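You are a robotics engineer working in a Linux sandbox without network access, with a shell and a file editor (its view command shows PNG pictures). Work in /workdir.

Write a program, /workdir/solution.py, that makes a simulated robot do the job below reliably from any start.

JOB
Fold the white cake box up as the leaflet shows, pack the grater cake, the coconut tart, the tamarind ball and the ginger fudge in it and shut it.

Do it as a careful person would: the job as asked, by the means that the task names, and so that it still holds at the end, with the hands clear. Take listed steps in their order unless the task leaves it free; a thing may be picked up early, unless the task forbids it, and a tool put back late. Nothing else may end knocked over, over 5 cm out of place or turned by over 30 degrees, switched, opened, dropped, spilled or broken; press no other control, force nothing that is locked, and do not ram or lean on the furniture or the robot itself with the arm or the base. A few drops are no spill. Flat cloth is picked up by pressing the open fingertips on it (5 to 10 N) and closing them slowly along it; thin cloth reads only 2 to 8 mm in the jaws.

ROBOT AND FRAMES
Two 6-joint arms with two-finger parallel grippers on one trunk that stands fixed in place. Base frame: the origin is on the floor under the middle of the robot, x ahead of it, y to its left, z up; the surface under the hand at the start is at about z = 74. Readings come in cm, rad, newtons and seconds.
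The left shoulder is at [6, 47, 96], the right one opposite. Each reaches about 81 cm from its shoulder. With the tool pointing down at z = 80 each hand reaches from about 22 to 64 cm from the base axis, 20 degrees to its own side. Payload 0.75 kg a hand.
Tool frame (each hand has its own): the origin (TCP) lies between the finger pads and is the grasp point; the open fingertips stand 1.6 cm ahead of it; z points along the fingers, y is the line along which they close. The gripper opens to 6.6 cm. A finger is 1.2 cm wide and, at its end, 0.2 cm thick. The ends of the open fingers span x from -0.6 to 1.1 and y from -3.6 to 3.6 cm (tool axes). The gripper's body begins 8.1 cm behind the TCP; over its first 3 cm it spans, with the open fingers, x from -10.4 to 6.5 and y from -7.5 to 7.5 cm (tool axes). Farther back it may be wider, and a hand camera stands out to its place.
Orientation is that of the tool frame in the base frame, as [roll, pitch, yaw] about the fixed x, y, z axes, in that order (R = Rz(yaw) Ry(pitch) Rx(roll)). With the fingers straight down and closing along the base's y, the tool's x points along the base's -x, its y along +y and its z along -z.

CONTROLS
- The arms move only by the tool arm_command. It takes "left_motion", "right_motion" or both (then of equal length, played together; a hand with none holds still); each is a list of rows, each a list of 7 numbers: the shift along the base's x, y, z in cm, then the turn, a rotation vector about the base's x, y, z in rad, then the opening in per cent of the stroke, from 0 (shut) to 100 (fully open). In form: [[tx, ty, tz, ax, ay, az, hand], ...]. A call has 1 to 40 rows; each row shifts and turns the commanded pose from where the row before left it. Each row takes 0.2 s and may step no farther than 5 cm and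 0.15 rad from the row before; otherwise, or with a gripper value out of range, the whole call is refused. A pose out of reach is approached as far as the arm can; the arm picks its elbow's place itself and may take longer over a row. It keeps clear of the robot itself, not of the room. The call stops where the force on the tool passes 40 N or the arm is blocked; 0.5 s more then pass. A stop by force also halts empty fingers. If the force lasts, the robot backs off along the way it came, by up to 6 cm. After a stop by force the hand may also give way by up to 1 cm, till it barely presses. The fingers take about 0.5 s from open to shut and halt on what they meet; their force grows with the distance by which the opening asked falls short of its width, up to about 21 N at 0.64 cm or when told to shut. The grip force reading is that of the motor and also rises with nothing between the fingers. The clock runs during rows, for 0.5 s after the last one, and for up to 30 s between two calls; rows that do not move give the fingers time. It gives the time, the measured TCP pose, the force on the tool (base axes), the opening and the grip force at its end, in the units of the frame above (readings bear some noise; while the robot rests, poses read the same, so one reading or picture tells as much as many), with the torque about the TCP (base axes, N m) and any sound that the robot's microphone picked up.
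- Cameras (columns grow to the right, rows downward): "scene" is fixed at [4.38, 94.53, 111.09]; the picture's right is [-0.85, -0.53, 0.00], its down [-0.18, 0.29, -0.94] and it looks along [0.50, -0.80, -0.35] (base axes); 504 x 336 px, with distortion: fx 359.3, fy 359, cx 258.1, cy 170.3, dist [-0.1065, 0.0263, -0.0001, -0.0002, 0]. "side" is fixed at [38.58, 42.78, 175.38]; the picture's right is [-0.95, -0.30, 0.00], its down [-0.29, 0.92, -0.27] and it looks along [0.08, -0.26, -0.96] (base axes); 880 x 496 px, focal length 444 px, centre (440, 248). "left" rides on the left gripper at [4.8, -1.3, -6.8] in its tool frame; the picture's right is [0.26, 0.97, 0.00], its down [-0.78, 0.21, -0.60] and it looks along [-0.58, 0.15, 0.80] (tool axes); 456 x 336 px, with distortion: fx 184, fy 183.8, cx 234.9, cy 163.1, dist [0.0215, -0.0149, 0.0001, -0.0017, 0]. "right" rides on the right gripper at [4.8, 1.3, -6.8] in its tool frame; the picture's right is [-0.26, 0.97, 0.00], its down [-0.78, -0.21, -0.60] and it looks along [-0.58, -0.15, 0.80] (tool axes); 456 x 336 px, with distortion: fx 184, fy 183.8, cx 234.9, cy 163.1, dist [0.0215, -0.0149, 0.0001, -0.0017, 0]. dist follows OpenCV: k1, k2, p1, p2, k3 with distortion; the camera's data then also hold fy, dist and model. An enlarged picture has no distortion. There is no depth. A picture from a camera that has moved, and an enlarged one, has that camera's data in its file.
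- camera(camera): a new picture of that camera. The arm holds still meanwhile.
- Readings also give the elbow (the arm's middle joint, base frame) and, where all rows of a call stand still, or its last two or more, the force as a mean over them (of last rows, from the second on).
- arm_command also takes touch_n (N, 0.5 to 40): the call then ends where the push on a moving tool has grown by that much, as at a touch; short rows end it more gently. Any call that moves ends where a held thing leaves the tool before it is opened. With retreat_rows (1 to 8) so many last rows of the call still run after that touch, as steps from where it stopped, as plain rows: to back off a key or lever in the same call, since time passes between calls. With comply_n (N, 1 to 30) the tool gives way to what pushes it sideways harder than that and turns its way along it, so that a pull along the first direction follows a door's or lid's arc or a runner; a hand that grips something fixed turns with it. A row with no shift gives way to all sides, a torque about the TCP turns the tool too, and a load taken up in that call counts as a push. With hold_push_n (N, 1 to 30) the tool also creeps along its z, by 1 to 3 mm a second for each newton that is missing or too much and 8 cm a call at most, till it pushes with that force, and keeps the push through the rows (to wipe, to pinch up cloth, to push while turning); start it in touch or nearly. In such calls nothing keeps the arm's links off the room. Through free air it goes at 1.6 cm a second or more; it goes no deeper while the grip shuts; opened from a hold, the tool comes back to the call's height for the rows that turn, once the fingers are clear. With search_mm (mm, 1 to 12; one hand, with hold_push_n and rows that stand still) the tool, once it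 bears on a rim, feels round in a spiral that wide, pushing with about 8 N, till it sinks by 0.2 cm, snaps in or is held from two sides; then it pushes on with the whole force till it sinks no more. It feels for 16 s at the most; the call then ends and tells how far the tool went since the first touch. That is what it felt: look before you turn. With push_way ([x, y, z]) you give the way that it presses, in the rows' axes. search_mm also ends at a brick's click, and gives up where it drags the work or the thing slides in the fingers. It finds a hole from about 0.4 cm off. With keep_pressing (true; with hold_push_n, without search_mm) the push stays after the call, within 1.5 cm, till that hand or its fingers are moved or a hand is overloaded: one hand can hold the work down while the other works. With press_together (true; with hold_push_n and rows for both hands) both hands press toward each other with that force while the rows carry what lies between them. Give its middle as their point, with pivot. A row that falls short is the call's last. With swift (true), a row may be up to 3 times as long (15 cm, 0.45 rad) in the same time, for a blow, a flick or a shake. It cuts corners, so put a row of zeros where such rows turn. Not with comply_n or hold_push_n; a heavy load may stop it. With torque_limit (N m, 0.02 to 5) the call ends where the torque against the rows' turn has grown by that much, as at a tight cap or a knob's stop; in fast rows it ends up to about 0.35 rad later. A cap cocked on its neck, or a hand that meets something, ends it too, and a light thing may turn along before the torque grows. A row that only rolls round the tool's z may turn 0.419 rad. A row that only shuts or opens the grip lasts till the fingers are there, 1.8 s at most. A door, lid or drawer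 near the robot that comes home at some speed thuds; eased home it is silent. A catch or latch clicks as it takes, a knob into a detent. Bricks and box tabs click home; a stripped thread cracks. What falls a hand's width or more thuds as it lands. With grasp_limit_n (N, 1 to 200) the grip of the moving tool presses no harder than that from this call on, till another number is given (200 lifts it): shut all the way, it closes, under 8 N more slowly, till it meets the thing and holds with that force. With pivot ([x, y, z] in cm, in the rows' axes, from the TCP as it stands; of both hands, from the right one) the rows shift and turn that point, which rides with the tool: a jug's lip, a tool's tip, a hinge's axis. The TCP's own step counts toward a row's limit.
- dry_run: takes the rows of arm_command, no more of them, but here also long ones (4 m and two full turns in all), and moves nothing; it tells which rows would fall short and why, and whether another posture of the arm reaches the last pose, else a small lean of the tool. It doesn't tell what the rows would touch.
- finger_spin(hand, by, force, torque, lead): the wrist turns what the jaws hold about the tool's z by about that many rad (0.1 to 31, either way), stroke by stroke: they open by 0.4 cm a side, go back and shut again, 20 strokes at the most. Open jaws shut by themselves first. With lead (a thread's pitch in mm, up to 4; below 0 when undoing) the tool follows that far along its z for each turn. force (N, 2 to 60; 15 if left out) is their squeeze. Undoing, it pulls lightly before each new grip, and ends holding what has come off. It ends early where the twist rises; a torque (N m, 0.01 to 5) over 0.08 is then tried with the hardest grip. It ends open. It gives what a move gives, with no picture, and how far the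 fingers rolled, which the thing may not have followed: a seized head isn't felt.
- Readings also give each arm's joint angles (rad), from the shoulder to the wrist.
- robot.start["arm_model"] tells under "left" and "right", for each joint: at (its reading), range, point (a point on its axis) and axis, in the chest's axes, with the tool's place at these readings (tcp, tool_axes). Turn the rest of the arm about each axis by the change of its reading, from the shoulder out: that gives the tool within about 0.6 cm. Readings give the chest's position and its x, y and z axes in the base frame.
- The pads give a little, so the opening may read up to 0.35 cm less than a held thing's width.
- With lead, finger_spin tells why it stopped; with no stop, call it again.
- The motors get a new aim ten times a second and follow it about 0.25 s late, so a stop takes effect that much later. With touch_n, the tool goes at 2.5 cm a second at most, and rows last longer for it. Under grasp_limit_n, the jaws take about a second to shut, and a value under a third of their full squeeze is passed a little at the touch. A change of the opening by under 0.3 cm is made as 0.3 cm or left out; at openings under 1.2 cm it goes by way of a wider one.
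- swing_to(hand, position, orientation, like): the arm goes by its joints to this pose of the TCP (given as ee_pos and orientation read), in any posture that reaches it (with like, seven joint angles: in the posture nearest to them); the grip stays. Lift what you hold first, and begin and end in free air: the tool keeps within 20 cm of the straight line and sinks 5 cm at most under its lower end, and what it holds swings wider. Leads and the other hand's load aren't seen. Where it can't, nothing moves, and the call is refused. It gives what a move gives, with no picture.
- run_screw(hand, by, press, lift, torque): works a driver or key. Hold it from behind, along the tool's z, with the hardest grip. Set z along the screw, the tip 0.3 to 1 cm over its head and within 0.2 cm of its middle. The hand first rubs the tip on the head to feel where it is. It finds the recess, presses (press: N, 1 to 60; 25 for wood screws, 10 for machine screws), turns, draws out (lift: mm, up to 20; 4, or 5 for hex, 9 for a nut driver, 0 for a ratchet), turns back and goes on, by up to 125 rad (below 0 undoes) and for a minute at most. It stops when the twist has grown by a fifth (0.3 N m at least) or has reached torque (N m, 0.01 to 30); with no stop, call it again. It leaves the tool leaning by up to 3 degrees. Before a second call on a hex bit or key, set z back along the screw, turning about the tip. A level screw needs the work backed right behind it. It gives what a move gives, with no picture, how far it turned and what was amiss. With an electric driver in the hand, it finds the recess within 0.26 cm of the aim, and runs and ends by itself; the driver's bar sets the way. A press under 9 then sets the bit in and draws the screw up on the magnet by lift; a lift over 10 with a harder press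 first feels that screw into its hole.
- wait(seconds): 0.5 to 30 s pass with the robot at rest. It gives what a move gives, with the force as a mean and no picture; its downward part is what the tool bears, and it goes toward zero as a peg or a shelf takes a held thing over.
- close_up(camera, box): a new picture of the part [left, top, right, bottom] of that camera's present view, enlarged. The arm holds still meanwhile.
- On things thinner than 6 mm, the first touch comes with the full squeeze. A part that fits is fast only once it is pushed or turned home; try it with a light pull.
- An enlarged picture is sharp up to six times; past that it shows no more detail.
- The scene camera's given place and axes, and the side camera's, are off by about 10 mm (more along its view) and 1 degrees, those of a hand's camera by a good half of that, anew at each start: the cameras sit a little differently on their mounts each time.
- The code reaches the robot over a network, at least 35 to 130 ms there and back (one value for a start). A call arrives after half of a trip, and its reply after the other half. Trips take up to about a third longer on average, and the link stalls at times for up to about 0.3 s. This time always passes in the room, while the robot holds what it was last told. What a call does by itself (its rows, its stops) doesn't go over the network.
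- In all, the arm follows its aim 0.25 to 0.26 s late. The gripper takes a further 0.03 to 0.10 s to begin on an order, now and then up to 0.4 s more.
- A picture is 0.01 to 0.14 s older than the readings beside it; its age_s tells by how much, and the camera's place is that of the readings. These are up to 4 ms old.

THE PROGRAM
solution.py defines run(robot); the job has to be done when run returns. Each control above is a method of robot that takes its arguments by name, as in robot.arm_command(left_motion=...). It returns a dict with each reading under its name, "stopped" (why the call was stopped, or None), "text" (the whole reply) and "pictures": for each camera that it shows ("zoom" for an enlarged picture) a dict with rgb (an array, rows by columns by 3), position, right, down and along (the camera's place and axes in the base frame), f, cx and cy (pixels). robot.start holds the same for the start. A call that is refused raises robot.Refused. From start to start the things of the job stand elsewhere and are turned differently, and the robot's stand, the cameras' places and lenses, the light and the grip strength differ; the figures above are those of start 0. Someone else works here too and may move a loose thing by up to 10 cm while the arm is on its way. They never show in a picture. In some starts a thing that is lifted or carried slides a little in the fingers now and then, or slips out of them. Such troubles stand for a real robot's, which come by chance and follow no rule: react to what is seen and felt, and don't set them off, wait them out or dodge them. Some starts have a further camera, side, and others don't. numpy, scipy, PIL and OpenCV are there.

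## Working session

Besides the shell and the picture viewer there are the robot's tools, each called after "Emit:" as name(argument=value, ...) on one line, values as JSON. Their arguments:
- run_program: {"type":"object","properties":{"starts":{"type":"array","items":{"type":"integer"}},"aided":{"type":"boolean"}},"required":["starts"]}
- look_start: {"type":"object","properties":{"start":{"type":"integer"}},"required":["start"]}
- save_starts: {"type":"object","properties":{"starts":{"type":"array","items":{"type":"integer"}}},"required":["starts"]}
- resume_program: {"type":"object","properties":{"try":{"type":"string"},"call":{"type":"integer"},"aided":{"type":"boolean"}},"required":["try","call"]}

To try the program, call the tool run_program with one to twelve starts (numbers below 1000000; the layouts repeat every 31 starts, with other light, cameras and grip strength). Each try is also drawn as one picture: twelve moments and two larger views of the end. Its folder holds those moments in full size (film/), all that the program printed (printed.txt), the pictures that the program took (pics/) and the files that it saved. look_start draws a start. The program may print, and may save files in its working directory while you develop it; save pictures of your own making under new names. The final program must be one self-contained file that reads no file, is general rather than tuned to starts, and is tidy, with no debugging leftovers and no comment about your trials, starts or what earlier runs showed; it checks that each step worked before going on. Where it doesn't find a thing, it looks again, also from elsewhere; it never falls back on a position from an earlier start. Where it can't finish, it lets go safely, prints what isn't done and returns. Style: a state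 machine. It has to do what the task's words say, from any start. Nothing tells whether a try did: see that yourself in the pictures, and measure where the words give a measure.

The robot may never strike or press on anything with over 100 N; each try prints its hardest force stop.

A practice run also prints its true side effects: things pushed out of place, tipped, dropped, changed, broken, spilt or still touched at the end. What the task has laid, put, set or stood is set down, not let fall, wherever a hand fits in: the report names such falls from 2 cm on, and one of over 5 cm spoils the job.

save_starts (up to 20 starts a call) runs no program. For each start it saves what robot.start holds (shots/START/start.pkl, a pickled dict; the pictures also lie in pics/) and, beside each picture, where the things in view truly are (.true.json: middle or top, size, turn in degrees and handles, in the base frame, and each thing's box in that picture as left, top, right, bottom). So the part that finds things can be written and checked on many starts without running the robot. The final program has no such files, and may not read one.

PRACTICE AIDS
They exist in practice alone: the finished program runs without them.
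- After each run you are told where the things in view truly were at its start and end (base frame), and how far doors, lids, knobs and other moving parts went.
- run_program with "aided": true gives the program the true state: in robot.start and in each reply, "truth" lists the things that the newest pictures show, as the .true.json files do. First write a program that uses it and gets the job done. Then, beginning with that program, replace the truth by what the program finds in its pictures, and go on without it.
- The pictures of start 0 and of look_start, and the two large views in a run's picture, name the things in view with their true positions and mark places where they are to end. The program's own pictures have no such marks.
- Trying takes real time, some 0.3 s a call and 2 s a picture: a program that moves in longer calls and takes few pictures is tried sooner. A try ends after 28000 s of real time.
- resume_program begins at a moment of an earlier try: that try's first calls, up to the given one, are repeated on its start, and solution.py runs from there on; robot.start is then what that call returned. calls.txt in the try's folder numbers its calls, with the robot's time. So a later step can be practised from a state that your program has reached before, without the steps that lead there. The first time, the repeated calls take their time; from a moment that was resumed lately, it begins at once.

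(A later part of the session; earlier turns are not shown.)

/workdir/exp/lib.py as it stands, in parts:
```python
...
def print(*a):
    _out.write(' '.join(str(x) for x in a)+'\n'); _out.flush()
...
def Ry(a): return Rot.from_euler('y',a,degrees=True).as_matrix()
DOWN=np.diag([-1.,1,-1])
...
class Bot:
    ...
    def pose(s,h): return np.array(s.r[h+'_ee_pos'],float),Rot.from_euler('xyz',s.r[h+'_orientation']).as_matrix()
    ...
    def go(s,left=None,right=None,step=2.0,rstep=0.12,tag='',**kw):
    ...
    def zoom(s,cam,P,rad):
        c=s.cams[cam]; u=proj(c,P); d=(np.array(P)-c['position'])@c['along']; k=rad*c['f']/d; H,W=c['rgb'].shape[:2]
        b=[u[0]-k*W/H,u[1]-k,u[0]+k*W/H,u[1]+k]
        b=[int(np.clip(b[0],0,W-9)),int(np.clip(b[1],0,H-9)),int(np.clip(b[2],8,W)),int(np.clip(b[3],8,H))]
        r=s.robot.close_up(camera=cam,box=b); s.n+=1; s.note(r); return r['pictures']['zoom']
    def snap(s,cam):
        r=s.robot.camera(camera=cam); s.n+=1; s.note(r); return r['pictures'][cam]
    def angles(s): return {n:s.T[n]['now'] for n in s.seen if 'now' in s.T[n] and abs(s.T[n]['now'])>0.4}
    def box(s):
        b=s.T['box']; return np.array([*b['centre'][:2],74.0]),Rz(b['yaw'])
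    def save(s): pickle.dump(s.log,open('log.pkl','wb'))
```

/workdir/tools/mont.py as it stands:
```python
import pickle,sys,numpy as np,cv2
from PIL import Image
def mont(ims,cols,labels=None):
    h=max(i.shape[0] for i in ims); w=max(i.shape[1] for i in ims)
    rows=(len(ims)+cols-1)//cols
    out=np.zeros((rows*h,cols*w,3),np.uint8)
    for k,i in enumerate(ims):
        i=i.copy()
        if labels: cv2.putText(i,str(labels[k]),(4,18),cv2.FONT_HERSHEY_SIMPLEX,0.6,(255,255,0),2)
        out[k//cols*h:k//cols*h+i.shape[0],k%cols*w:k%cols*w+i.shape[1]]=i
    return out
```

```bash
cd /workdir; ls; ls runs exp tools; cat exp/lib.py; cat exp/kin.py; cat mk.sh; cat tools/show.py
```

```text
exp
mk.sh
pics
runs
shots
solution.py
start0
tools
view
exp:
e1.py
e2.py
e3.py
e4.py
kin.py
lib.py

runs:
003_start3
004_start14
005_start3
006_start0
007_start0
008_start0
009_start0
010_start0
011_start0
012_start0
013_start0

tools:
mont.py
out.sh
show.py
import numpy as np, pickle, os, time
from scipy.spatial.transform import Rotation as Rot
np.set_printoptions(precision=2,suppress=True,linewidth=200)
_out=open('out.txt','w')
def print(*a):
    _out.write(' '.join(str(x) for x in a)+'\n'); _out.flush()
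def Rz(a): return Rot.from_euler('z',a,degrees=True).as_matrix()
def Rx(a): return Rot.from_euler('x',a,degrees=True).as_matrix()
def Ry(a): return Rot.from_euler('y',a,degrees=True).as_matrix()
DOWN=np.diag([-1.,1,-1])
def proj(c,P):
    q=np.asarray(P,float)-c['position']; z=q@c['along']; x=q@c['right']/z; y=q@c['down']/z
    if 'dist' in c:
        k1,k2,p1,p2,k3=c['dist']; r=x*x+y*y; g=1+k1*r+k2*r*r+k3*r**3
        x,y=x*g+2*p1*x*y+p2*(r+2*x*x), y*g+p1*(r+2*y*y)+2*p2*x*y
    return np.stack([c['f']*x+c['cx'],c.get('fy',c['f'])*y+c['cy']],-1)
class Bot:
    def __init__(s,robot,state=None):
        s.robot=robot; s.r=robot.start; s.cams=dict(robot.start.get('pictures',{})); s.log=[]
        s.cmd={h:s.pose(h) for h in('left','right')}; s.grip={h:min(100,s.r[h+'_width']/6.6*100) for h in s.cmd}
        s.verbose=False; s.T={}; s.note(robot.start); s.n=0
    def note(s,r):
        for t in r.get('truth',[]): s.T[t['name'].replace('white cake box','box').replace('box ','')]=t
        s.seen=[t['name'].replace('white cake box','box').replace('box ','') for t in r.get('truth',[])]
        s.log.append({k:v for k,v in r.items() if k!='pictures'})
        for c,p in r.get('pictures',{}).items():
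            if c!='zoom': s.cams[c]=p
    def pose(s,h): return np.array(s.r[h+'_ee_pos'],float),Rot.from_euler('xyz',s.r[h+'_orientation']).as_matrix()
    def rows(s,h,way,step=2.0,rstep=0.12):
        p,R=s.cmd[h]; g=s.grip[h]; out=[]
        for w in way:
            q=p if w[0] is None else np.array(w[0],float); Q=R if w[1] is None else w[1]; G=g if len(w)<3 or w[2] is None else w[2]
            rv=Rot.from_matrix(Q@R.T).as_rotvec(); n=int(max(1,np.ceil(np.linalg.norm(q-p)/step),np.ceil(np.linalg.norm(rv)/rstep),w[3] if len(w)>3 else 1))
            for k in range(n): out.append([*((q-p)/n),*(rv/n),g+(G-g)*(k+1)/n])
            p,R,g=q,Q,G
        return out,(p,R),g
    def go(s,left=None,right=None,step=2.0,rstep=0.12,tag='',**kw):
        M={}
        for h,w in(('left',left),('right',right)):
            if w: M[h],s.cmd[h],s.grip[h]=s.rows(h,w,step,rstep)
        n=max(len(m) for m in M.values())
        for h,m in M.items(): m+= [[0]*6+[s.grip[h]]]*(n-len(m))
        for k in range(0,n,40):
            r=s.robot.arm_command(**{h+'_motion':[[float(x) for x in row] for row in m[k:k+40]] for h,m in M.items()},**kw); s.n+=1
            s.r=r; s.note(r)
            if r['stopped']: break
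        for h in M:
            p,R=s.pose(h)
            if s.verbose or r['stopped']: print(s.n,tag,h,'t',r['time_s'],'p',p,'err',p-s.cmd[h][0],'rerr',np.degrees(Rot.from_matrix(R@s.cmd[h][1].T).as_rotvec()),'F',r[h+'_ft_force'],'w',r[h+'_width'],r[h+'_grasp_force'],r['stopped'] or '')
            if r['stopped']: s.cmd[h]=(p,R)
        return r
    def zoom(s,cam,P,rad):
        c=s.cams[cam]; u=proj(c,P); d=(np.array(P)-c['position'])@c['along']; k=rad*c['f']/d; H,W=c['rgb'].shape[:2]
        b=[u[0]-k*W/H,u[1]-k,u[0]+k*W/H,u[1]+k]
        b=[int(np.clip(b[0],0,W-9)),int(np.clip(b[1],0,H-9)),int(np.clip(b[2],8,W)),int(np.clip(b[3],8,H))]
        r=s.robot.close_up(camera=cam,box=b); s.n+=1; s.note(r); return r['pictures']['zoom']
    def snap(s,cam):
        r=s.robot.camera(camera=cam); s.n+=1; s.note(r); return r['pictures'][cam]
    def angles(s): return {n:s.T[n]['now'] for n in s.seen if 'now' in s.T[n] and abs(s.T[n]['now'])>0.4}
    def box(s):
        b=s.T['box']; return np.array([*b['centre'][:2],74.0]),Rz(b['yaw'])
    def save(s): pickle.dump(s.log,open('log.pkl','wb'))
import numpy as np
from scipy.spatial.transform import Rotation as Rot
class Kin:
    """analytic model; q = six joints"""
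    def __init__(s,model,chest=(0,0,96.)):
        idx=[0,1,3,4,5,6]
        s.at=np.array(model['at'])[idx]; s.rng=np.array(model['range'])[idx]
        s.pt=np.array(model['point'])[idx]+chest; s.ax=np.array(model['axis'])[idx]; s.ax/=np.linalg.norm(s.ax,axis=1)[:,None]
        s.tcp=np.array(model['tcp'])+chest; U,_,V=np.linalg.svd(np.array(model['tool_axes']).T); s.R0=U@V
    def fk(s,q,jac=False):
        R=np.eye(3); t=np.zeros(3); A=[];P=[]
        for i in range(6):
            a=R@s.ax[i]; p=R@s.pt[i]+t; A.append(a);P.append(p)
            Q=Rot.from_rotvec(a*(q[i]-s.at[i])).as_matrix(); R=Q@R; t=Q@(t-p)+p
        p=R@s.tcp+t; Rt=R@s.R0
        if jac:
            J=np.array([np.r_[np.cross(A[i],p-P[i]),A[i]] for i in range(6)]).T
            return p,Rt,J,np.array(P)
        return p,Rt
    def ik(s,p,R,q0=None,it=60):
        q=np.array(s.at if q0 is None else q0,float)
        for _ in range(it):
            pp,RR,J,_=s.fk(q,True); e=np.r_[p-pp,20*Rot.from_matrix(R@RR.T).as_rotvec()]; J[3:]*=20
            if np.linalg.norm(e)<0.01: break
            d=np.linalg.solve(J.T@J+2*np.eye(6),J.T@e); d*=min(1,0.3/np.abs(d).max()); q=np.clip(q+d,s.rng[:,0],s.rng[:,1])
        return q,np.linalg.norm(e)
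#!/bin/bash
cat exp/lib.py "$@" > solution.py
import sys,os,glob; sys.path.insert(0,'/workdir/tools')
from mont import *
# usage: show.py run cols gain scale [ids...]
run=sorted(glob.glob('/workdir/runs/%s*'%sys.argv[1]))[-1] if sys.argv[1]!='last' else sorted(glob.glob('/workdir/runs/*'))[-1]
cols=int(sys.argv[2]); gain=float(sys.argv[3]); W=int(sys.argv[4]); ids=sys.argv[5:]
fs=[f for f in sorted(glob.glob(run+'/pics/*.png')) if not os.path.basename(f).startswith('000')]
if ids:
    sel=[]
    for i in ids:
        if '-' in i and i[0].isdigit():
            a,b=map(int,i.split('-')); sel+=[f for f in fs if a<=int(os.path.basename(f).split('_')[0])<=b]
        elif i.isdigit(): sel+=[f for f in fs if int(os.path.basename(f).split('_')[0])==int(i)]
        else: sel+=[f for f in fs if i in os.path.basename(f)]
    fs=sel
ims=[]
for f in fs:
    im=np.array(Image.open(f).convert('RGB')); k=min(W/im.shape[1],W*0.667/im.shape[0]); im=cv2.resize(im,None,fx=k,fy=k,interpolation=cv2.INTER_AREA if k<1 else cv2.INTER_CUBIC)
    ims.append((255*(im/255.)**(1/gain)).astype('u1'))
Image.fromarray(mont(ims,cols,[os.path.basename(f)[:-4] for f in fs])).save('/workdir/view/a.png'); print(run,len(fs))
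```

```bash
cd /workdir; cat exp/e4.py; ls start0/pics; cat shots/0/pics/000_side.true.json | head -c 5000
```

```text
def tool(direction,tilt,roll=0):
    return Rz(direction)@Ry(-tilt)@Rz(roll)@DOWN
def run(robot):
    b=Bot(robot); o,B=b.box(); yaw=b.T['box']['yaw']
    W=lambda x,y,z:o+B@[x,y,z]
    # right hand holds the base
    RR=tool(62,55,90); tr=np.array([0,3.4,1.6])
    if (RR@tr)[2]>(RR@(tr*[1,-1,1]))[2]: tr=tr*[1,-1,1]
    atr=lambda x,y,z:W(x,y,z)-RR@tr
    R=tool(yaw-90,58,90); tip=np.array([0,3.4,1.6]); 
    if (R@tip)[2]>(R@(tip*[1,-1,1]))[2]: tip=tip*[1,-1,1]
    at=lambda x,y,z:W(x,y,z)-R@tip
    b.go(left=[(at(0,36,15),R,100)],step=3)
    b.go(left=[(at(0,35,2),R,100)],right=[(atr(0,-4,14),RR,100),(atr(0,-4,2),RR,100)])
    b.go(right=[(atr(0,-4,-2.5),RR,100)],step=.5)
    def rep():
        o2,B2=b.box();print('   ',B2.T@(b.pose('left')[0]+b.pose('left')[1]@tip-o2),b.angles(),b.T['box']['centre'])
    b.go(left=[(at(0,35,-1.1),R,100)],step=.5); rep()
    for y in (34,33.5,33,32.5,32,31.5):
        b.go(left=[(at(0,y,-1.1),R,100)],step=.25); rep()
    b.zoom('side',W(0,15,2),25); rep()
    for z in (-0.5,0,0.5,1,1.5,2.5):
        b.go(left=[(at(0,y,z),R,100)],step=.25); rep()
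    b.zoom('side',W(0,15,2),25); rep(); b.snap('scene'); b.snap('left')
    b.save()
000_left.json
000_left.png
000_right.json
000_right.png
000_scene.json
000_scene.png
000_side.json
000_side.png
{"time_s": 0.0, "things": [{"name": "white cake box", "centre": [41.0, 19.8, 74.1], "size": [16.3, 17.3, 0.3], "yaw": 17.0, "tilt": 0, "foot_top_z": [74.0, 74.3], "box": [424, 236, 496, 311]}, {"name": "grater cake", "centre": [45.0, -8.2, 75.5], "size": [4.2, 4.2, 2.2], "yaw": -69.0, "tilt": 0, "foot_top_z": [74.4, 76.6], "box": [471, 151, 489, 169]}, {"name": "white cake box inside", "top": [41.0, 19.9, 74.3], "size": [13.6, 13.6], "yaw": 17.0}, {"name": "coconut tart", "centre": [47.3, -15.9, 75.4], "size": [5.1, 5.1, 2.1], "yaw": -73.0, "tilt": 0, "foot_top_z": [74.4, 76.5], "box": [469, 122, 490, 143]}, {"name": "tamarind ball", "centre": [53.0, -5.7, 75.7], "size": [3.3, 3.3, 2.6], "yaw": -73.0, "tilt": 0, "foot_top_z": [74.4, 77.0], "box": [439, 153, 453, 167]}, {"name": "ginger fudge", "centre": [55.4, -13.4, 75.4], "size": [5.0, 3.0, 2.0], "yaw": 7.0, "tilt": 0, "foot_top_z": [74.4, 76.4], "box": [435, 123, 457, 140]}, {"name": "white cake box left side", "centre": [30.9, 16.7, 74.1], "moves": "turns", "axis": [-0.29, 0.96, 0.0], "pivot": [33.2, 17.4, 74.1], "now": 0.0, "shut_open": [90.0, 0.0], "box": [496, 239, 518, 311]}, {"name": "white cake box left front ear", "centre": [34.1, 5.9, 74.1], "handles": [[35.7, 4.0, 74.1]], "moves": "turns", "axis": [-0.96, -0.29, 0.0], "pivot": [33.2, 8.7, 74.1], "now": -0.0, "shut_open": [90.0, 0.0], "box": [497, 215, 506, 239]}, {"name": "white cake box front wall", "centre": [44.2, 9.1, 74.1], "moves": "turns", "axis": [-0.96, -0.29, 0.0], "pivot": [43.5, 11.5, 74.1], "now": -0.0, "shut_open": [90.0, 0.0], "box": [426, 216, 496,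 238]}, {"name": "white cake box wall top", "centre": [45.0, 6.4, 74.1], "moves": "turns", "axis": [-0.96, -0.29, 0.0], "pivot": [44.9, 6.8, 74.1], "now": -0.0, "shut_open": [90.0, 0.0], "box": [429, 214, 494, 218]}, {"name": "white cake box left back ear", "centre": [27.7, 27.3, 74.1], "handles": [[28.1, 29.6, 74.1]], "moves": "turns", "axis": [0.96, 0.29, 0.0], "pivot": [28.4, 24.7, 74.1], "now": 0.0, "shut_open": [90.0, 0.0], "box": [497, 309, 517, 335]}, {"name": "cooling tray", "centre": [50.2, -10.8, 74.6], "size": [18.0, 19.0, 1.2], "yaw": -73.0, "tilt": 0, "foot_top_z": [74.0, 75.2], "box": [424, 115, 502, 181]}, {"name": "white cake box inner wall", "centre": [45.8, 3.8, 74.1], "handles": [[46.3, 2.2, 74.1]], "moves": "turns", "axis": [-0.96, -0.29, 0.0], "pivot": [45.1, 6.1, 74.1], "now": 0.0, "shut_open": [90.0, 0.0], "box": [429, 195, 494, 216]}, {"name": "white cake box back wall", "centre": [37.9, 30.4, 74.1], "moves": "turns", "axis": [0.96, 0.29, 0.0], "pivot": [38.6, 28.0, 74.1], "now": -0.0, "shut_open": [90.0, 0.0], "box": [423, 309, 496, 333]}, {"name": "white cake box right side", "centre": [51.2, 22.8, 74.1], "moves": "turns", "axis": [0.29, -0.96, 0.0], "pivot": [48.9, 22.1, 74.1], "now": 0.0, "shut_open": [90.0, 0.0], "box": [403, 236, 427, 308]}, {"name": "white cake box right front ear", "centre": [54.4, 12.0, 74.1], "handles": [[54.7, 9.7, 74.1]], "moves": "turns", "axis": [-0.96, -0.29, 0.0], "pivot": [53.7, 14.8, 74.1], "now": -0.0, "shut_open": [90.0, 0.0], "box": [407, 213, 426, 237]}]}
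```

View /workdir/start0/pics/000_side.png

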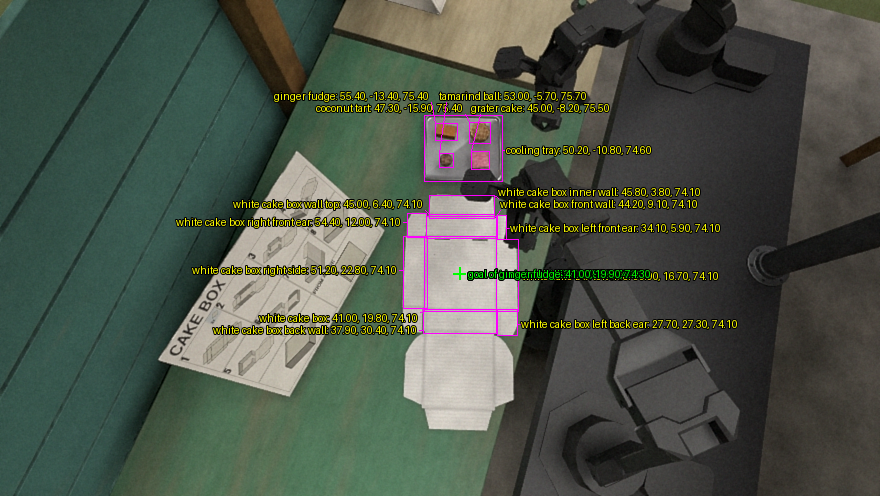

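View /workdir/start0/pics/000_scene.png

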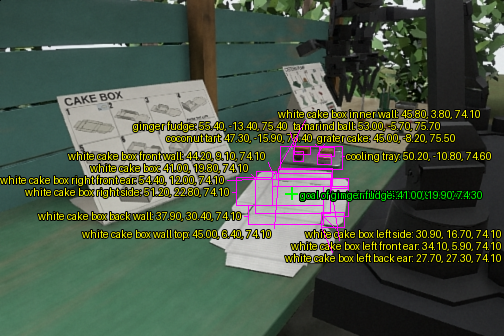

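```bash
cd /workdir; cat exp/e3.py; cat runs/013_start0/out.txt | cut -c1-220 | head -70; cat runs/013_start0/calls.txt | head -20; ls runs/013_start0
```

```text
def run(robot):
    b=Bot(robot); o,B=b.box(); yaw=b.T['box']['yaw']
    W=lambda x,y,z:o+B@[x,y,z]
    def pose(x,z,tilt,w,y=0,g=None):
        R=B@Ry(tilt)@Rz(-90)@DOWN
        return (W(x,y,z)-R@[0,w/2,1.6],R,w/6.6*100 if g is None else g)
    def rep(t=''):
        p,R=b.pose('left'); w=b.r['left_width']; o2,B2=b.box()
        print(b.n,t,'w',w,b.r['left_grasp_force'],'in',B2.T@(p+R@[0,w/2,1.6]-o2),'out',B2.T@(p+R@[0,-w/2,1.6]-o2),'F',B.T@b.r['left_ft_force'],'tq %.2f'%(B.T@b.r['left_wrist_torque'])[1],b.T['left side']['now'])
    def look():
        b.zoom('scene',W(-11,0,1),3.3)
    for t0,F,z in((-5,8,-1.0),(-5,14,-1.3),(-5,4,-0.8)):
        b.go(left=[pose(-6.8,6,t0,6.6)],step=3,grasp_limit_n=F); look(); o,B=b.box()
        b.go(left=[pose(-6.8,1.5,t0,6.6)]); rep()
        b.go(left=[pose(-6.8,z,t0,6.6)],step=.5); rep()
        b.go(left=[pose(-6.8,z,t0,6.3,g=0)+(1,)]); rep()
        for t in range(-4,40,1):
            b.go(left=[pose(-6.8,z,t,6.1,g=0)+(1,)],step=1,rstep=.13); rep(t)
            if b.r['left_width']<4.5: break
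            if t%4==0: look()
        b.go(left=[pose(-6.8,z,t,6.6)+(1,)]); rep(); look()
        if b.T['left side']['now']>3: break
        b.go(left=[pose(-6.8,3,t,6.6)+(1,)])
    b.save()
3  w 6.6 0.0 in [-6.81 -0.14  2.33] out [-13.4   -0.14   1.89] F [ 2.57 -2.88  3.8 ] tq 0.10 0.0
4  w 6.56 0.2 in [-6.87 -0.05  0.38] out [-13.41  -0.08  -0.07] F [-1.36  2.4  17.7 ] tq -0.20 0.0
5  w 6.26 7.8 in [-6.84 -0.03  0.39] out [-13.08  -0.05  -0.06] F [-2.56  2.56 22.  ] tq 0.10 0.1
6 -4 w 6.26 6.9 in [-6.83 -0.01  0.38] out [-13.08  -0.03   0.01] F [-6.4   9.17 20.6 ] tq -0.85 1.1
8 -3 w 6.26 7.1 in [-6.82  0.02  0.4 ] out [-13.08   0.01   0.14] F [-7.22 11.62 18.3 ] tq -0.71 2.6
9 -2 w 6.26 7.0 in [-6.81  0.05  0.39] out [-13.07   0.02   0.23] F [-7.9  12.14 18.4 ] tq -0.76 3.7
10 -1 w 6.22 6.6 in [-6.84  0.04  0.36] out [-13.06   0.02   0.3 ] F [-7.14 11.18 18.  ] tq -0.75 5.0
11 0 w 6.22 6.6 in [-6.84  0.06  0.35] out [-13.05   0.04   0.41] F [-5.84 10.99 17.1 ] tq -0.80 6.3
13 1 w 6.22 6.9 in [-6.8   0.08  0.34] out [-13.02   0.04   0.48] F [-6.47 12.02 18.4 ] tq -0.80 7.4
14 2 w 6.22 6.3 in [-6.79  0.11  0.32] out [-13.     0.09   0.6 ] F [-6.57 13.41 18.6 ] tq -0.85 8.8
15 3 w 6.19 7.7 in [-6.79  0.13  0.3 ] out [-12.97   0.1    0.69] F [-7.32 13.01 19.2 ] tq -0.85 9.9
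16 4 w 6.09 1.7 in [-6.8   0.14  0.32] out [-12.87   0.11   0.79] F [-1.52  9.04 16.6 ] tq -0.95 3.5
18 5 w 3.6 0.9 in [-6.83  0.12  0.28] out [-10.42   0.06   0.62] F [-0.78  8.39  9.7 ] tq -0.26 0.1
19  w 6.39 0.2 in [-6.82  0.1   0.27] out [-13.17  -0.05   0.95] F [-4.28  2.77 19.8 ] tq -0.47 0.3
24  w 6.6 0.3 in [-6.72 -0.    2.21] out [-13.3   -0.05   1.78] F [ 2.2 -2.5  2.8] tq 0.15 0.3
25  w 6.53 0.0 in [-6.64 -0.05  0.39] out [-13.15  -0.14  -0.06] F [-2.03  6.72 27.1 ] tq -0.13 0.3
26  w 6.43 11.6 in [-6.67 -0.08  0.39] out [-13.09  -0.15  -0.06] F [-6.85 14.55 25.7 ] tq -0.19 0.3
27 -4 w 6.43 11.5 in [-6.66 -0.08  0.37] out [-13.07  -0.16  -0.01] F [-8.83 16.37 30.3 ] tq -1.17 1.1
29 -3 w 6.43 11.7 in [-6.63 -0.05  0.38] out [-13.05  -0.12   0.07] F [-8.61 15.68 30.3 ] tq -1.23 2.1
30 -2 w 6.43 11.5 in [-6.71 -0.01  0.37] out [-13.14  -0.09   0.23] F [-9.67 17.44 25.9 ] tq -0.99 4.0
31 -1 w 6.39 11.1 in [-6.71 -0.01  0.36] out [-13.1  -0.1   0.3] F [-8.35 16.23 24.6 ] tq -0.98 5.0
32 0 w 6.39 11.1 in [-6.68  0.1   0.35] out [-13.06   0.01   0.41] F [-8.63 15.27 25.6 ] tq -1.03 6.4
34 1 w 6.39 11.1 in [-6.66  0.1   0.35] out [-13.05   0.02   0.51] F [-7.35 15.01 24.3 ] tq -0.98 7.7
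35 2 w 6.39 11.1 in [-6.63  0.1   0.33] out [-13.02   0.02   0.63] F [-7.59 15.6  23.  ] tq -0.99 9.3
36 3 w 6.36 12.3 in [-6.62  0.1   0.33] out [-12.97   0.02   0.72] F [-7.42 12.22 23.  ] tq -0.88 10.2
37 4 w 6.36 12.0 in [-6.65  0.1   0.3 ] out [-12.99   0.03   0.79] F [-7.69 13.44 24.1 ] tq -1.08 11.3
39 5 w 6.32 11.8 in [-6.65  0.11  0.3 ] out [-12.95   0.05   0.88] F [-7.88 14.95 23.  ] tq -1.04 12.4
40 6 w 6.32 11.7 in [-6.65  0.15  0.29] out [-12.93   0.08   0.99] F [-8.3  15.69 23.9 ] tq -1.05 13.7
41 7 w 3.43 1.0 in [-6.75  0.29  0.27] out [-10.15   0.28   0.7 ] F [ 0.93  7.95 16.6 ] tq -0.26 0.1
42  left t 33.8 p [31.49 16.29 76.34] err [ 0.09 -0.39  1.65] rerr [-1.36  0.76  0.79] F [-0.7, 0.0, 1.1] w 5.75 0.0 stopped in row 1 (left hand): the force on the tool passed its limit at 40 N (the readings are from aft
42  w 5.75 0.0 in [-6.77  0.29  0.35] out [-12.47   0.23   1.16] F [-0.67  0.19  1.1 ] tq 0.14 0.5
47  w 6.56 0.1 in [-6.38 -0.06  2.01] out [-12.91  -0.01   1.4 ] F [ 0.48 -0.14  4.4 ] tq 0.13 0.5
48  w 6.6 0.9 in [-6.32 -0.07  0.87] out [-12.89   0.01   0.23] F [-3.05  9.3  29.9 ] tq 1.15 -0.2
49  w 5.75 2.4 in [-7.15 -0.21  0.8 ] out [-12.87  -0.13   0.24] F [-7.86  9.22 27.  ] tq 0.85 -0.2
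50 -4 w 5.41 2.2 in [-7.46 -0.15  0.67] out [-12.85  -0.06   0.23] F [-10.57  16.45  26.1 ] tq 0.69 -0.2
52 -3 w 5.03 3.1 in [-7.81 -0.14  0.54] out [-12.83  -0.07   0.23] F [-10.01  13.69  22.7 ] tq 0.53 -0.2
53 -2 w 5.0 2.4 in [-7.84 -0.13  0.46] out [-12.83  -0.05   0.23] F [-9.96 12.43 21.  ] tq 0.48 -0.2
54 -1 w 4.62 2.0 in [-7.81 -0.07  0.35] out [-12.43  -0.04   0.21] F [-7.52 12.25 18.4 ] tq -0.13 -0.0
55 0 w 3.26 1.7 in [-7.88 -0.04  0.33] out [-11.14  -0.01   0.27] F [-0.96  6.83 15.7 ] tq -0.17 0.1
56  w 6.46 0.1 in [-7.83 -0.13  0.37] out [-14.29  -0.07   0.31] F [-4.1   2.74 18.9 ] tq -0.54 0.2
1 2.8 s arm_command
2 2.8 s close_up
3 4.0 s arm_command
4 5.6 s arm_command
5 6.8 s arm_command
6 7.6 s arm_command
7 7.7 s close_up
8 8.4 s arm_command
9 9.2 s arm_command
10 9.9 s arm_command
11 10.7 s arm_command
12 10.8 s close_up
13 11.5 s arm_command
14 12.3 s arm_command
15 13.1 s arm_command
16 13.8 s arm_command
17 13.9 s close_up
18 15.1 s arm_command
19 16.3 s arm_command
20 16.4 s close_up
calls.txt
film
film.png
log.pkl
out.txt
pics
printed.txt
solution.py
```

```bash
cd /workdir; cat > tools/topview.py <<'EOF'
import sys,pickle,json,numpy as np,cv2
from PIL import Image
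sys.path.insert(0,'/workdir/tools')
def proj(c,P):
    q=np.asarray(P,float)-c['position']; z=q@c['along']; x=q@c['right']/z; y=q@c['down']/z
    if 'dist' in c and c['dist'] is not None:
        k1,k2,p1,p2,k3=c['dist']; r=x*x+y*y; g=1+k1*r+k2*r*r+k3*r**3
        x,y=x*g+2*p1*x*y+p2*(r+2*x*x), y*g+p1*(r+2*y*y)+2*p2*x*y
    u=np.stack([c['f']*x+c['cx'],c.get('fy',c['f'])*y+c['cy']],-1); u[z<1]=-99
    return u
def top(c,z=74,s=4,x0=0,x1=90,y0=-40,y1=85):
    X,Y=np.meshgrid(np.arange(x1,x0,-1/s),np.arange(y1,y0,-1/s),indexing='ij')
    u=proj(c,np.stack([X,Y,0*X+z],-1)).astype('f4')
    im=cv2.remap(c['rgb'],u[...,0],u[...,1],cv2.INTER_LINEAR)
    for x in range(x0,x1,10): im[min(int((x1-x)*s),im.shape[0]-1),::3]=255,255,0
    for y in range(y0,y1,10): im[::3,min(int((y1-y)*s),im.shape[1]-1)]=255,255,0
    return im
if __name__=='__main__':
    from mont import mont
    ids=[int(a) for a in sys.argv[2:]]
    ims=[top(pickle.load(open(f'/workdir/shots/{i}/start.pkl','rb'))['pictures']['side'],s=3) for i in ids]
    ims=[(255*(im/255.)**(1/1.4)).astype('u1') for im in ims]
    Image.fromarray(mont(ims,int(sys.argv[1]),[str(i) for i in ids])).save('/workdir/view/a.png')
EOF
python3 tools/topview.py 4 0 1 2 3 4 5 6 7 8 9 10 11 12 13 14 15
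```

```text
(no output)
```

View /workdir/view/a.png

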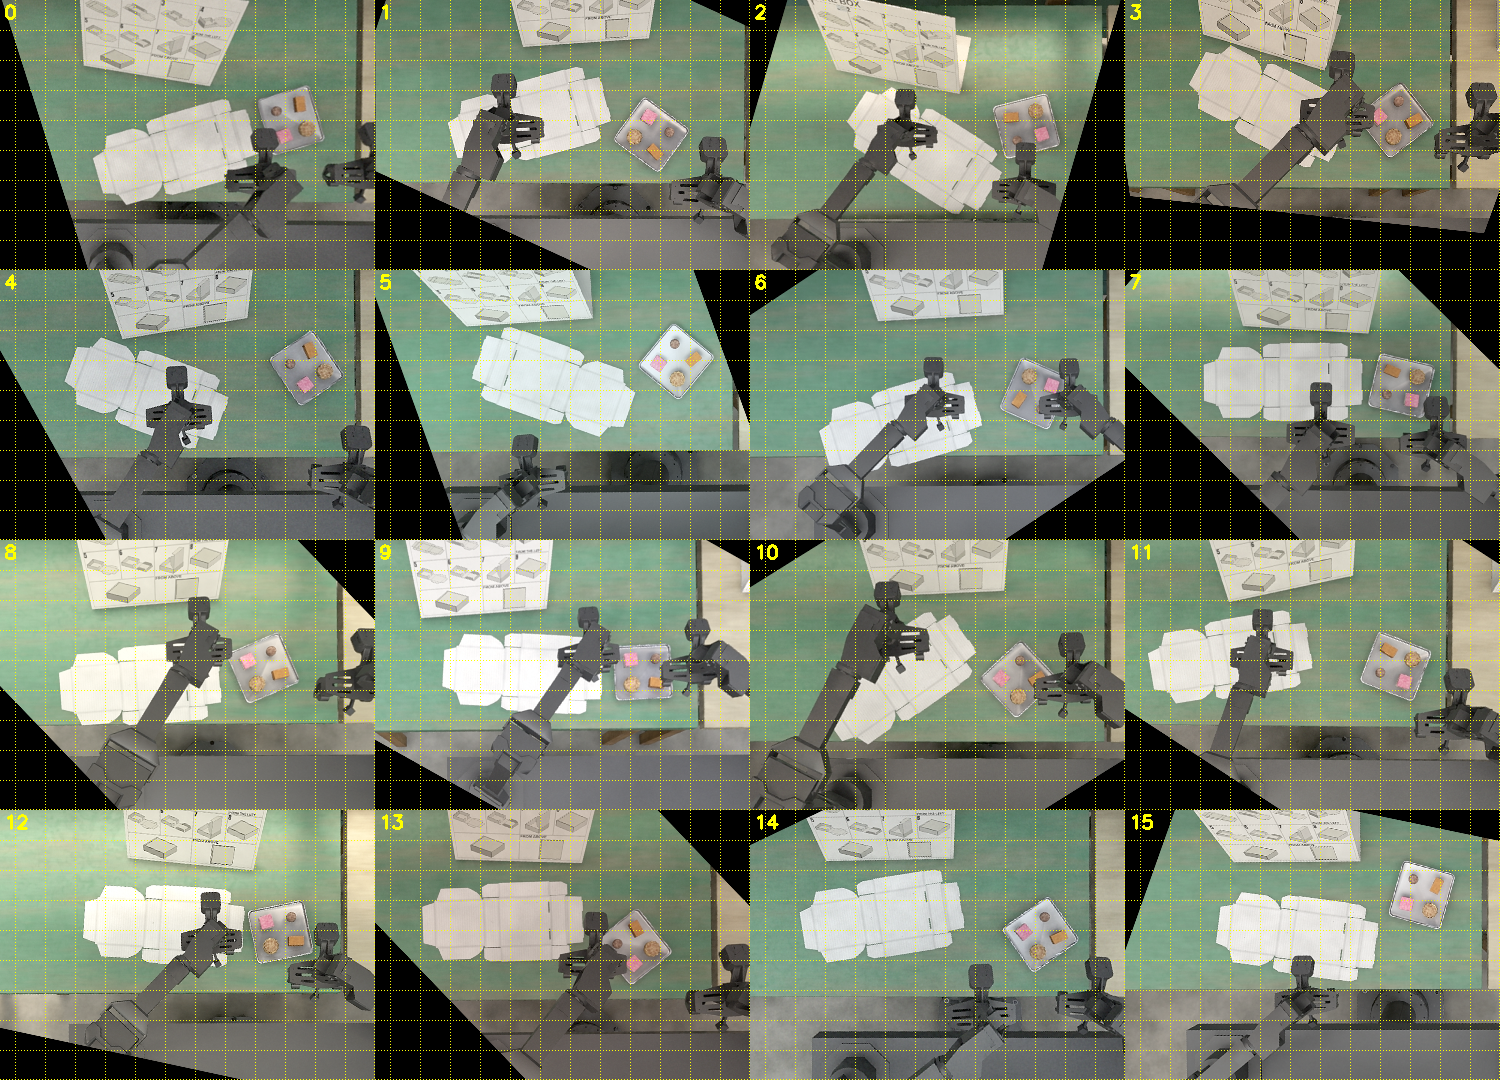

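```bash
cd /workdir; cat > exp/e5.py <<'EOF'
def run(robot):
    b=Bot(robot); o,B=b.box()
    W=lambda x,y,z:o+B@[x,y,z]
    def rep(t=''):
        p,R=b.pose('left'); o2,B2=b.box()
        print(b.n,t,'t',b.r['time_s'],'w',b.r['left_width'],b.r['left_grasp_force'],'p',p,'F',b.r['left_ft_force'],b.r['left_wrist_torque'],b.T['box']['centre'],b.T['box']['yaw'],b.T['box']['tilt'],b.angles())
    b.go(left=[(W(0,5,12),B@DOWN,100),(W(0,5,3.5),None)],step=3)
    b.go(left=[(W(0,5,0.7),None)],step=.5); rep()
    b.go(left=[((33,29,74.7),DOWN)],step=.7,rstep=.04); rep()
    b.go(left=[((33,29,90),DOWN)]); b.snap('side'); rep(); o,B=b.box()
    def hp(th,r,off=0,g=None,dz=0):
        d=Ry(th)@[-1,0,0]; n=Ry(th)@[0,0,1.]
        R=B@np.array([np.cross(n,-d),n,-d]).T
        if (R[:,0]@B[:,1])<0: R=R@np.diag([-1,-1,1])
        return (W(*(np.array([-8.15,0,.15+dz])+r*d+off*n)),R,g)
    _,R,_=hp(35,0)
    lo=np.array([0,1.65,1.6]); lo=lo if (R@lo)[2]<(R@(lo*[1,-1,1]))[2] else lo*[1,-1,1]
    at=lambda x,z:(W(x,0,z)-R@lo,R,50)
    b.go(left=[at(-14,10)]); b.go(left=[at(-14,-1.5)]); rep()
    b.go(left=[at(-11.3,-1.5)],step=.5); rep(); b.snap('scene')
    b.go(left=[at(-11.3,2)],step=.5); rep()
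    b.go(left=[at(-10,2)],step=.5); rep(); b.snap('scene')
    th=35
    for goal in (35,60,90,110,130):
        b.go(left=[hp(th,3.6,g=0)+(4,)]); rep('pinched')
        b.go(left=[hp(t,3.6,dz=-.3) for t in np.linspace(th,goal,8)]); rep(goal); b.zoom('scene',W(-8,0,2),10)
        b.go(left=[hp(goal,3.6,g=100)+(3,)]); rep('open')
        b.go(left=[hp(goal,9,g=100)]); b.zoom('side',W(0,0,2),20); rep('away')
        robot.wait(seconds=10); b.zoom('side',W(0,0,2),20); rep('later'); o,B=b.box()
        th=max(35,b.T['left side']['now'])
        b.go(left=[hp(th,9,g=100),hp(th,3.6,g=100)]); rep('back')
    b.save()
EOF
./mk.sh exp/e5.py
```

```text
(no output)
```

Emit:
run_program(starts=[0], aided=true)

```text
start 0: the program ran to its end; ended at 121 s after 57 calls; force stops 0; side effects: none; picture: runs/014_start0/film.png
truly, at the start (base frame, cm): white cake box middle [41.0, 19.8, 74.1], turned 17.0 degrees; grater cake middle [45.0, -8.2, 75.5], turned -69.0 degrees; white cake box inside top [41.0, 19.9, 74.3], turned 17.0 degrees; coconut tart middle [47.3, -15.9, 75.4], turned -73.0 degrees; tamarind ball middle [53.0, -5.7, 75.7], turned -73.0 degrees; ginger fudge middle [55.4, -13.4, 75.4], turned 7.0 degrees; white cake box left side middle [30.9, 16.7, 74.1], turned to 0.0 degrees (shut 90.0, open 0.0); white cake box left front ear middle [34.1, 5.9, 74.1], turned to -0.0 degrees (shut 90.0, open 0.0); white cake box front wall middle [44.2, 9.1, 74.1], turned to -0.0 degrees (shut 90.0, open 0.0); white cake box wall top middle [45.0, 6.4, 74.1], turned to -0.0 degrees (shut 90.0, open 0.0); white cake box left back ear middle [27.7, 27.3, 74.1], turned to 0.0 degrees (shut 90.0, open 0.0); cooling tray middle [50.2, -10.8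, 74.6], turned -73.0 degrees; white cake box inner wall middle [45.8, 3.8, 74.1], turned to 0.0 degrees (shut 90.0, open 0.0); white cake box back wall middle [37.9, 30.4, 74.1], turned to -0.0 degrees (shut 90.0, open 0.0); white cake box right side middle [51.2, 22.8, 74.1], turned to 0.0 degrees (shut 90.0, open 0.0); white cake box right front ear middle [54.4, 12.0, 74.1], turned to -0.0 degrees (shut 90.0, open 0.0)
truly, at the end (base frame, cm): white cake box middle [35.3, 23.7, 74.2], turned 10.0 degrees; grater cake middle [45.0, -8.2, 75.5], turned -69.0 degrees; white cake box inside top [35.3, 23.9, 74.3], turned 10.0 degrees; coconut tart middle [47.3, -15.9, 75.4], turned -73.0 degrees; tamarind ball middle [53.0, -5.7, 75.7], turned -73.0 degrees; ginger fudge middle [55.4, -13.4, 75.4], turned 7.0 degrees; white cake box left side middle [24.9, 21.8, 74.2], turned to 0.2 degrees (shut 90.0, open 0.0); white cake box left back ear middle [23.0, 32.7, 74.2], turned to 0.2 degrees (shut 90.0, open 0.0); white cake box left front ear middle [26.9, 10.8, 74.2], turned to -0.0 degrees (shut 90.0, open 0.0); white cake box back wall middle [33.4, 34.6, 74.2], turned to 0.0 degrees (shut 90.0, open 0.0); white cake box front wall middle [37.3, 12.7, 74.2], turned to -0.0 degrees (shut 90.0, open 0.0); white cake box wall top middle [37.8, 10.0, 74.1], turned to 0.0 degrees (shut 90.0, open 0.0); white cake box left lid wing middle [22.0, 43.7, 74.2], turned to 0.1 degrees (shut 90.0, open 0.0); white cake box inner wall middle [38.3, 7.3, 74.2], turned to 0.0 degrees (shut 90.0, open 0.0); white cake box right side middle [45.8, 25.6, 74.2], turned to 0.4 degrees (shut 90.0, open 0.0); white cake box lid middle [31.5, 45.1, 74.2], turned to -0.0 degrees (shut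 90.0, open 0.0)
truly, parts that move: white cake box left side turns from 90 (shut) to 0 (open) degrees: 0 at the start, 0 to 0.2 on the way, 0.2 at the end; white cake box left front ear turns from 90 (shut) to 0 (open) degrees: -0 at the start, -0 to -0 on the way, -0 at the end; white cake box front wall turns from 90 (shut) to 0 (open) degrees: -0 at the start, -0 to -0 on the way, -0 at the end; white cake box wall top turns from 90 (shut) to 0 (open) degrees: -0 at the start, -0 to -0 on the way, 0 at the end; white cake box left back ear turns from 90 (shut) to 0 (open) degrees: 0 at the start, 0 to 0.2 on the way, 0.2 at the end; white cake box inner wall turns from 90 (shut) to 0 (open) degrees: 0 at the start, 0 to 0 on the way, 0 at the end; white cake box back wall turns from 90 (shut) to 0 (open) degrees: -0 at the start, -0 to 0.1 on the way, 0 at the end; white cake box right side turns from 90 (shut) to 0 (open) degrees: 0 at the start, 0 to 0.4 on the way, 0.4 at the end
```

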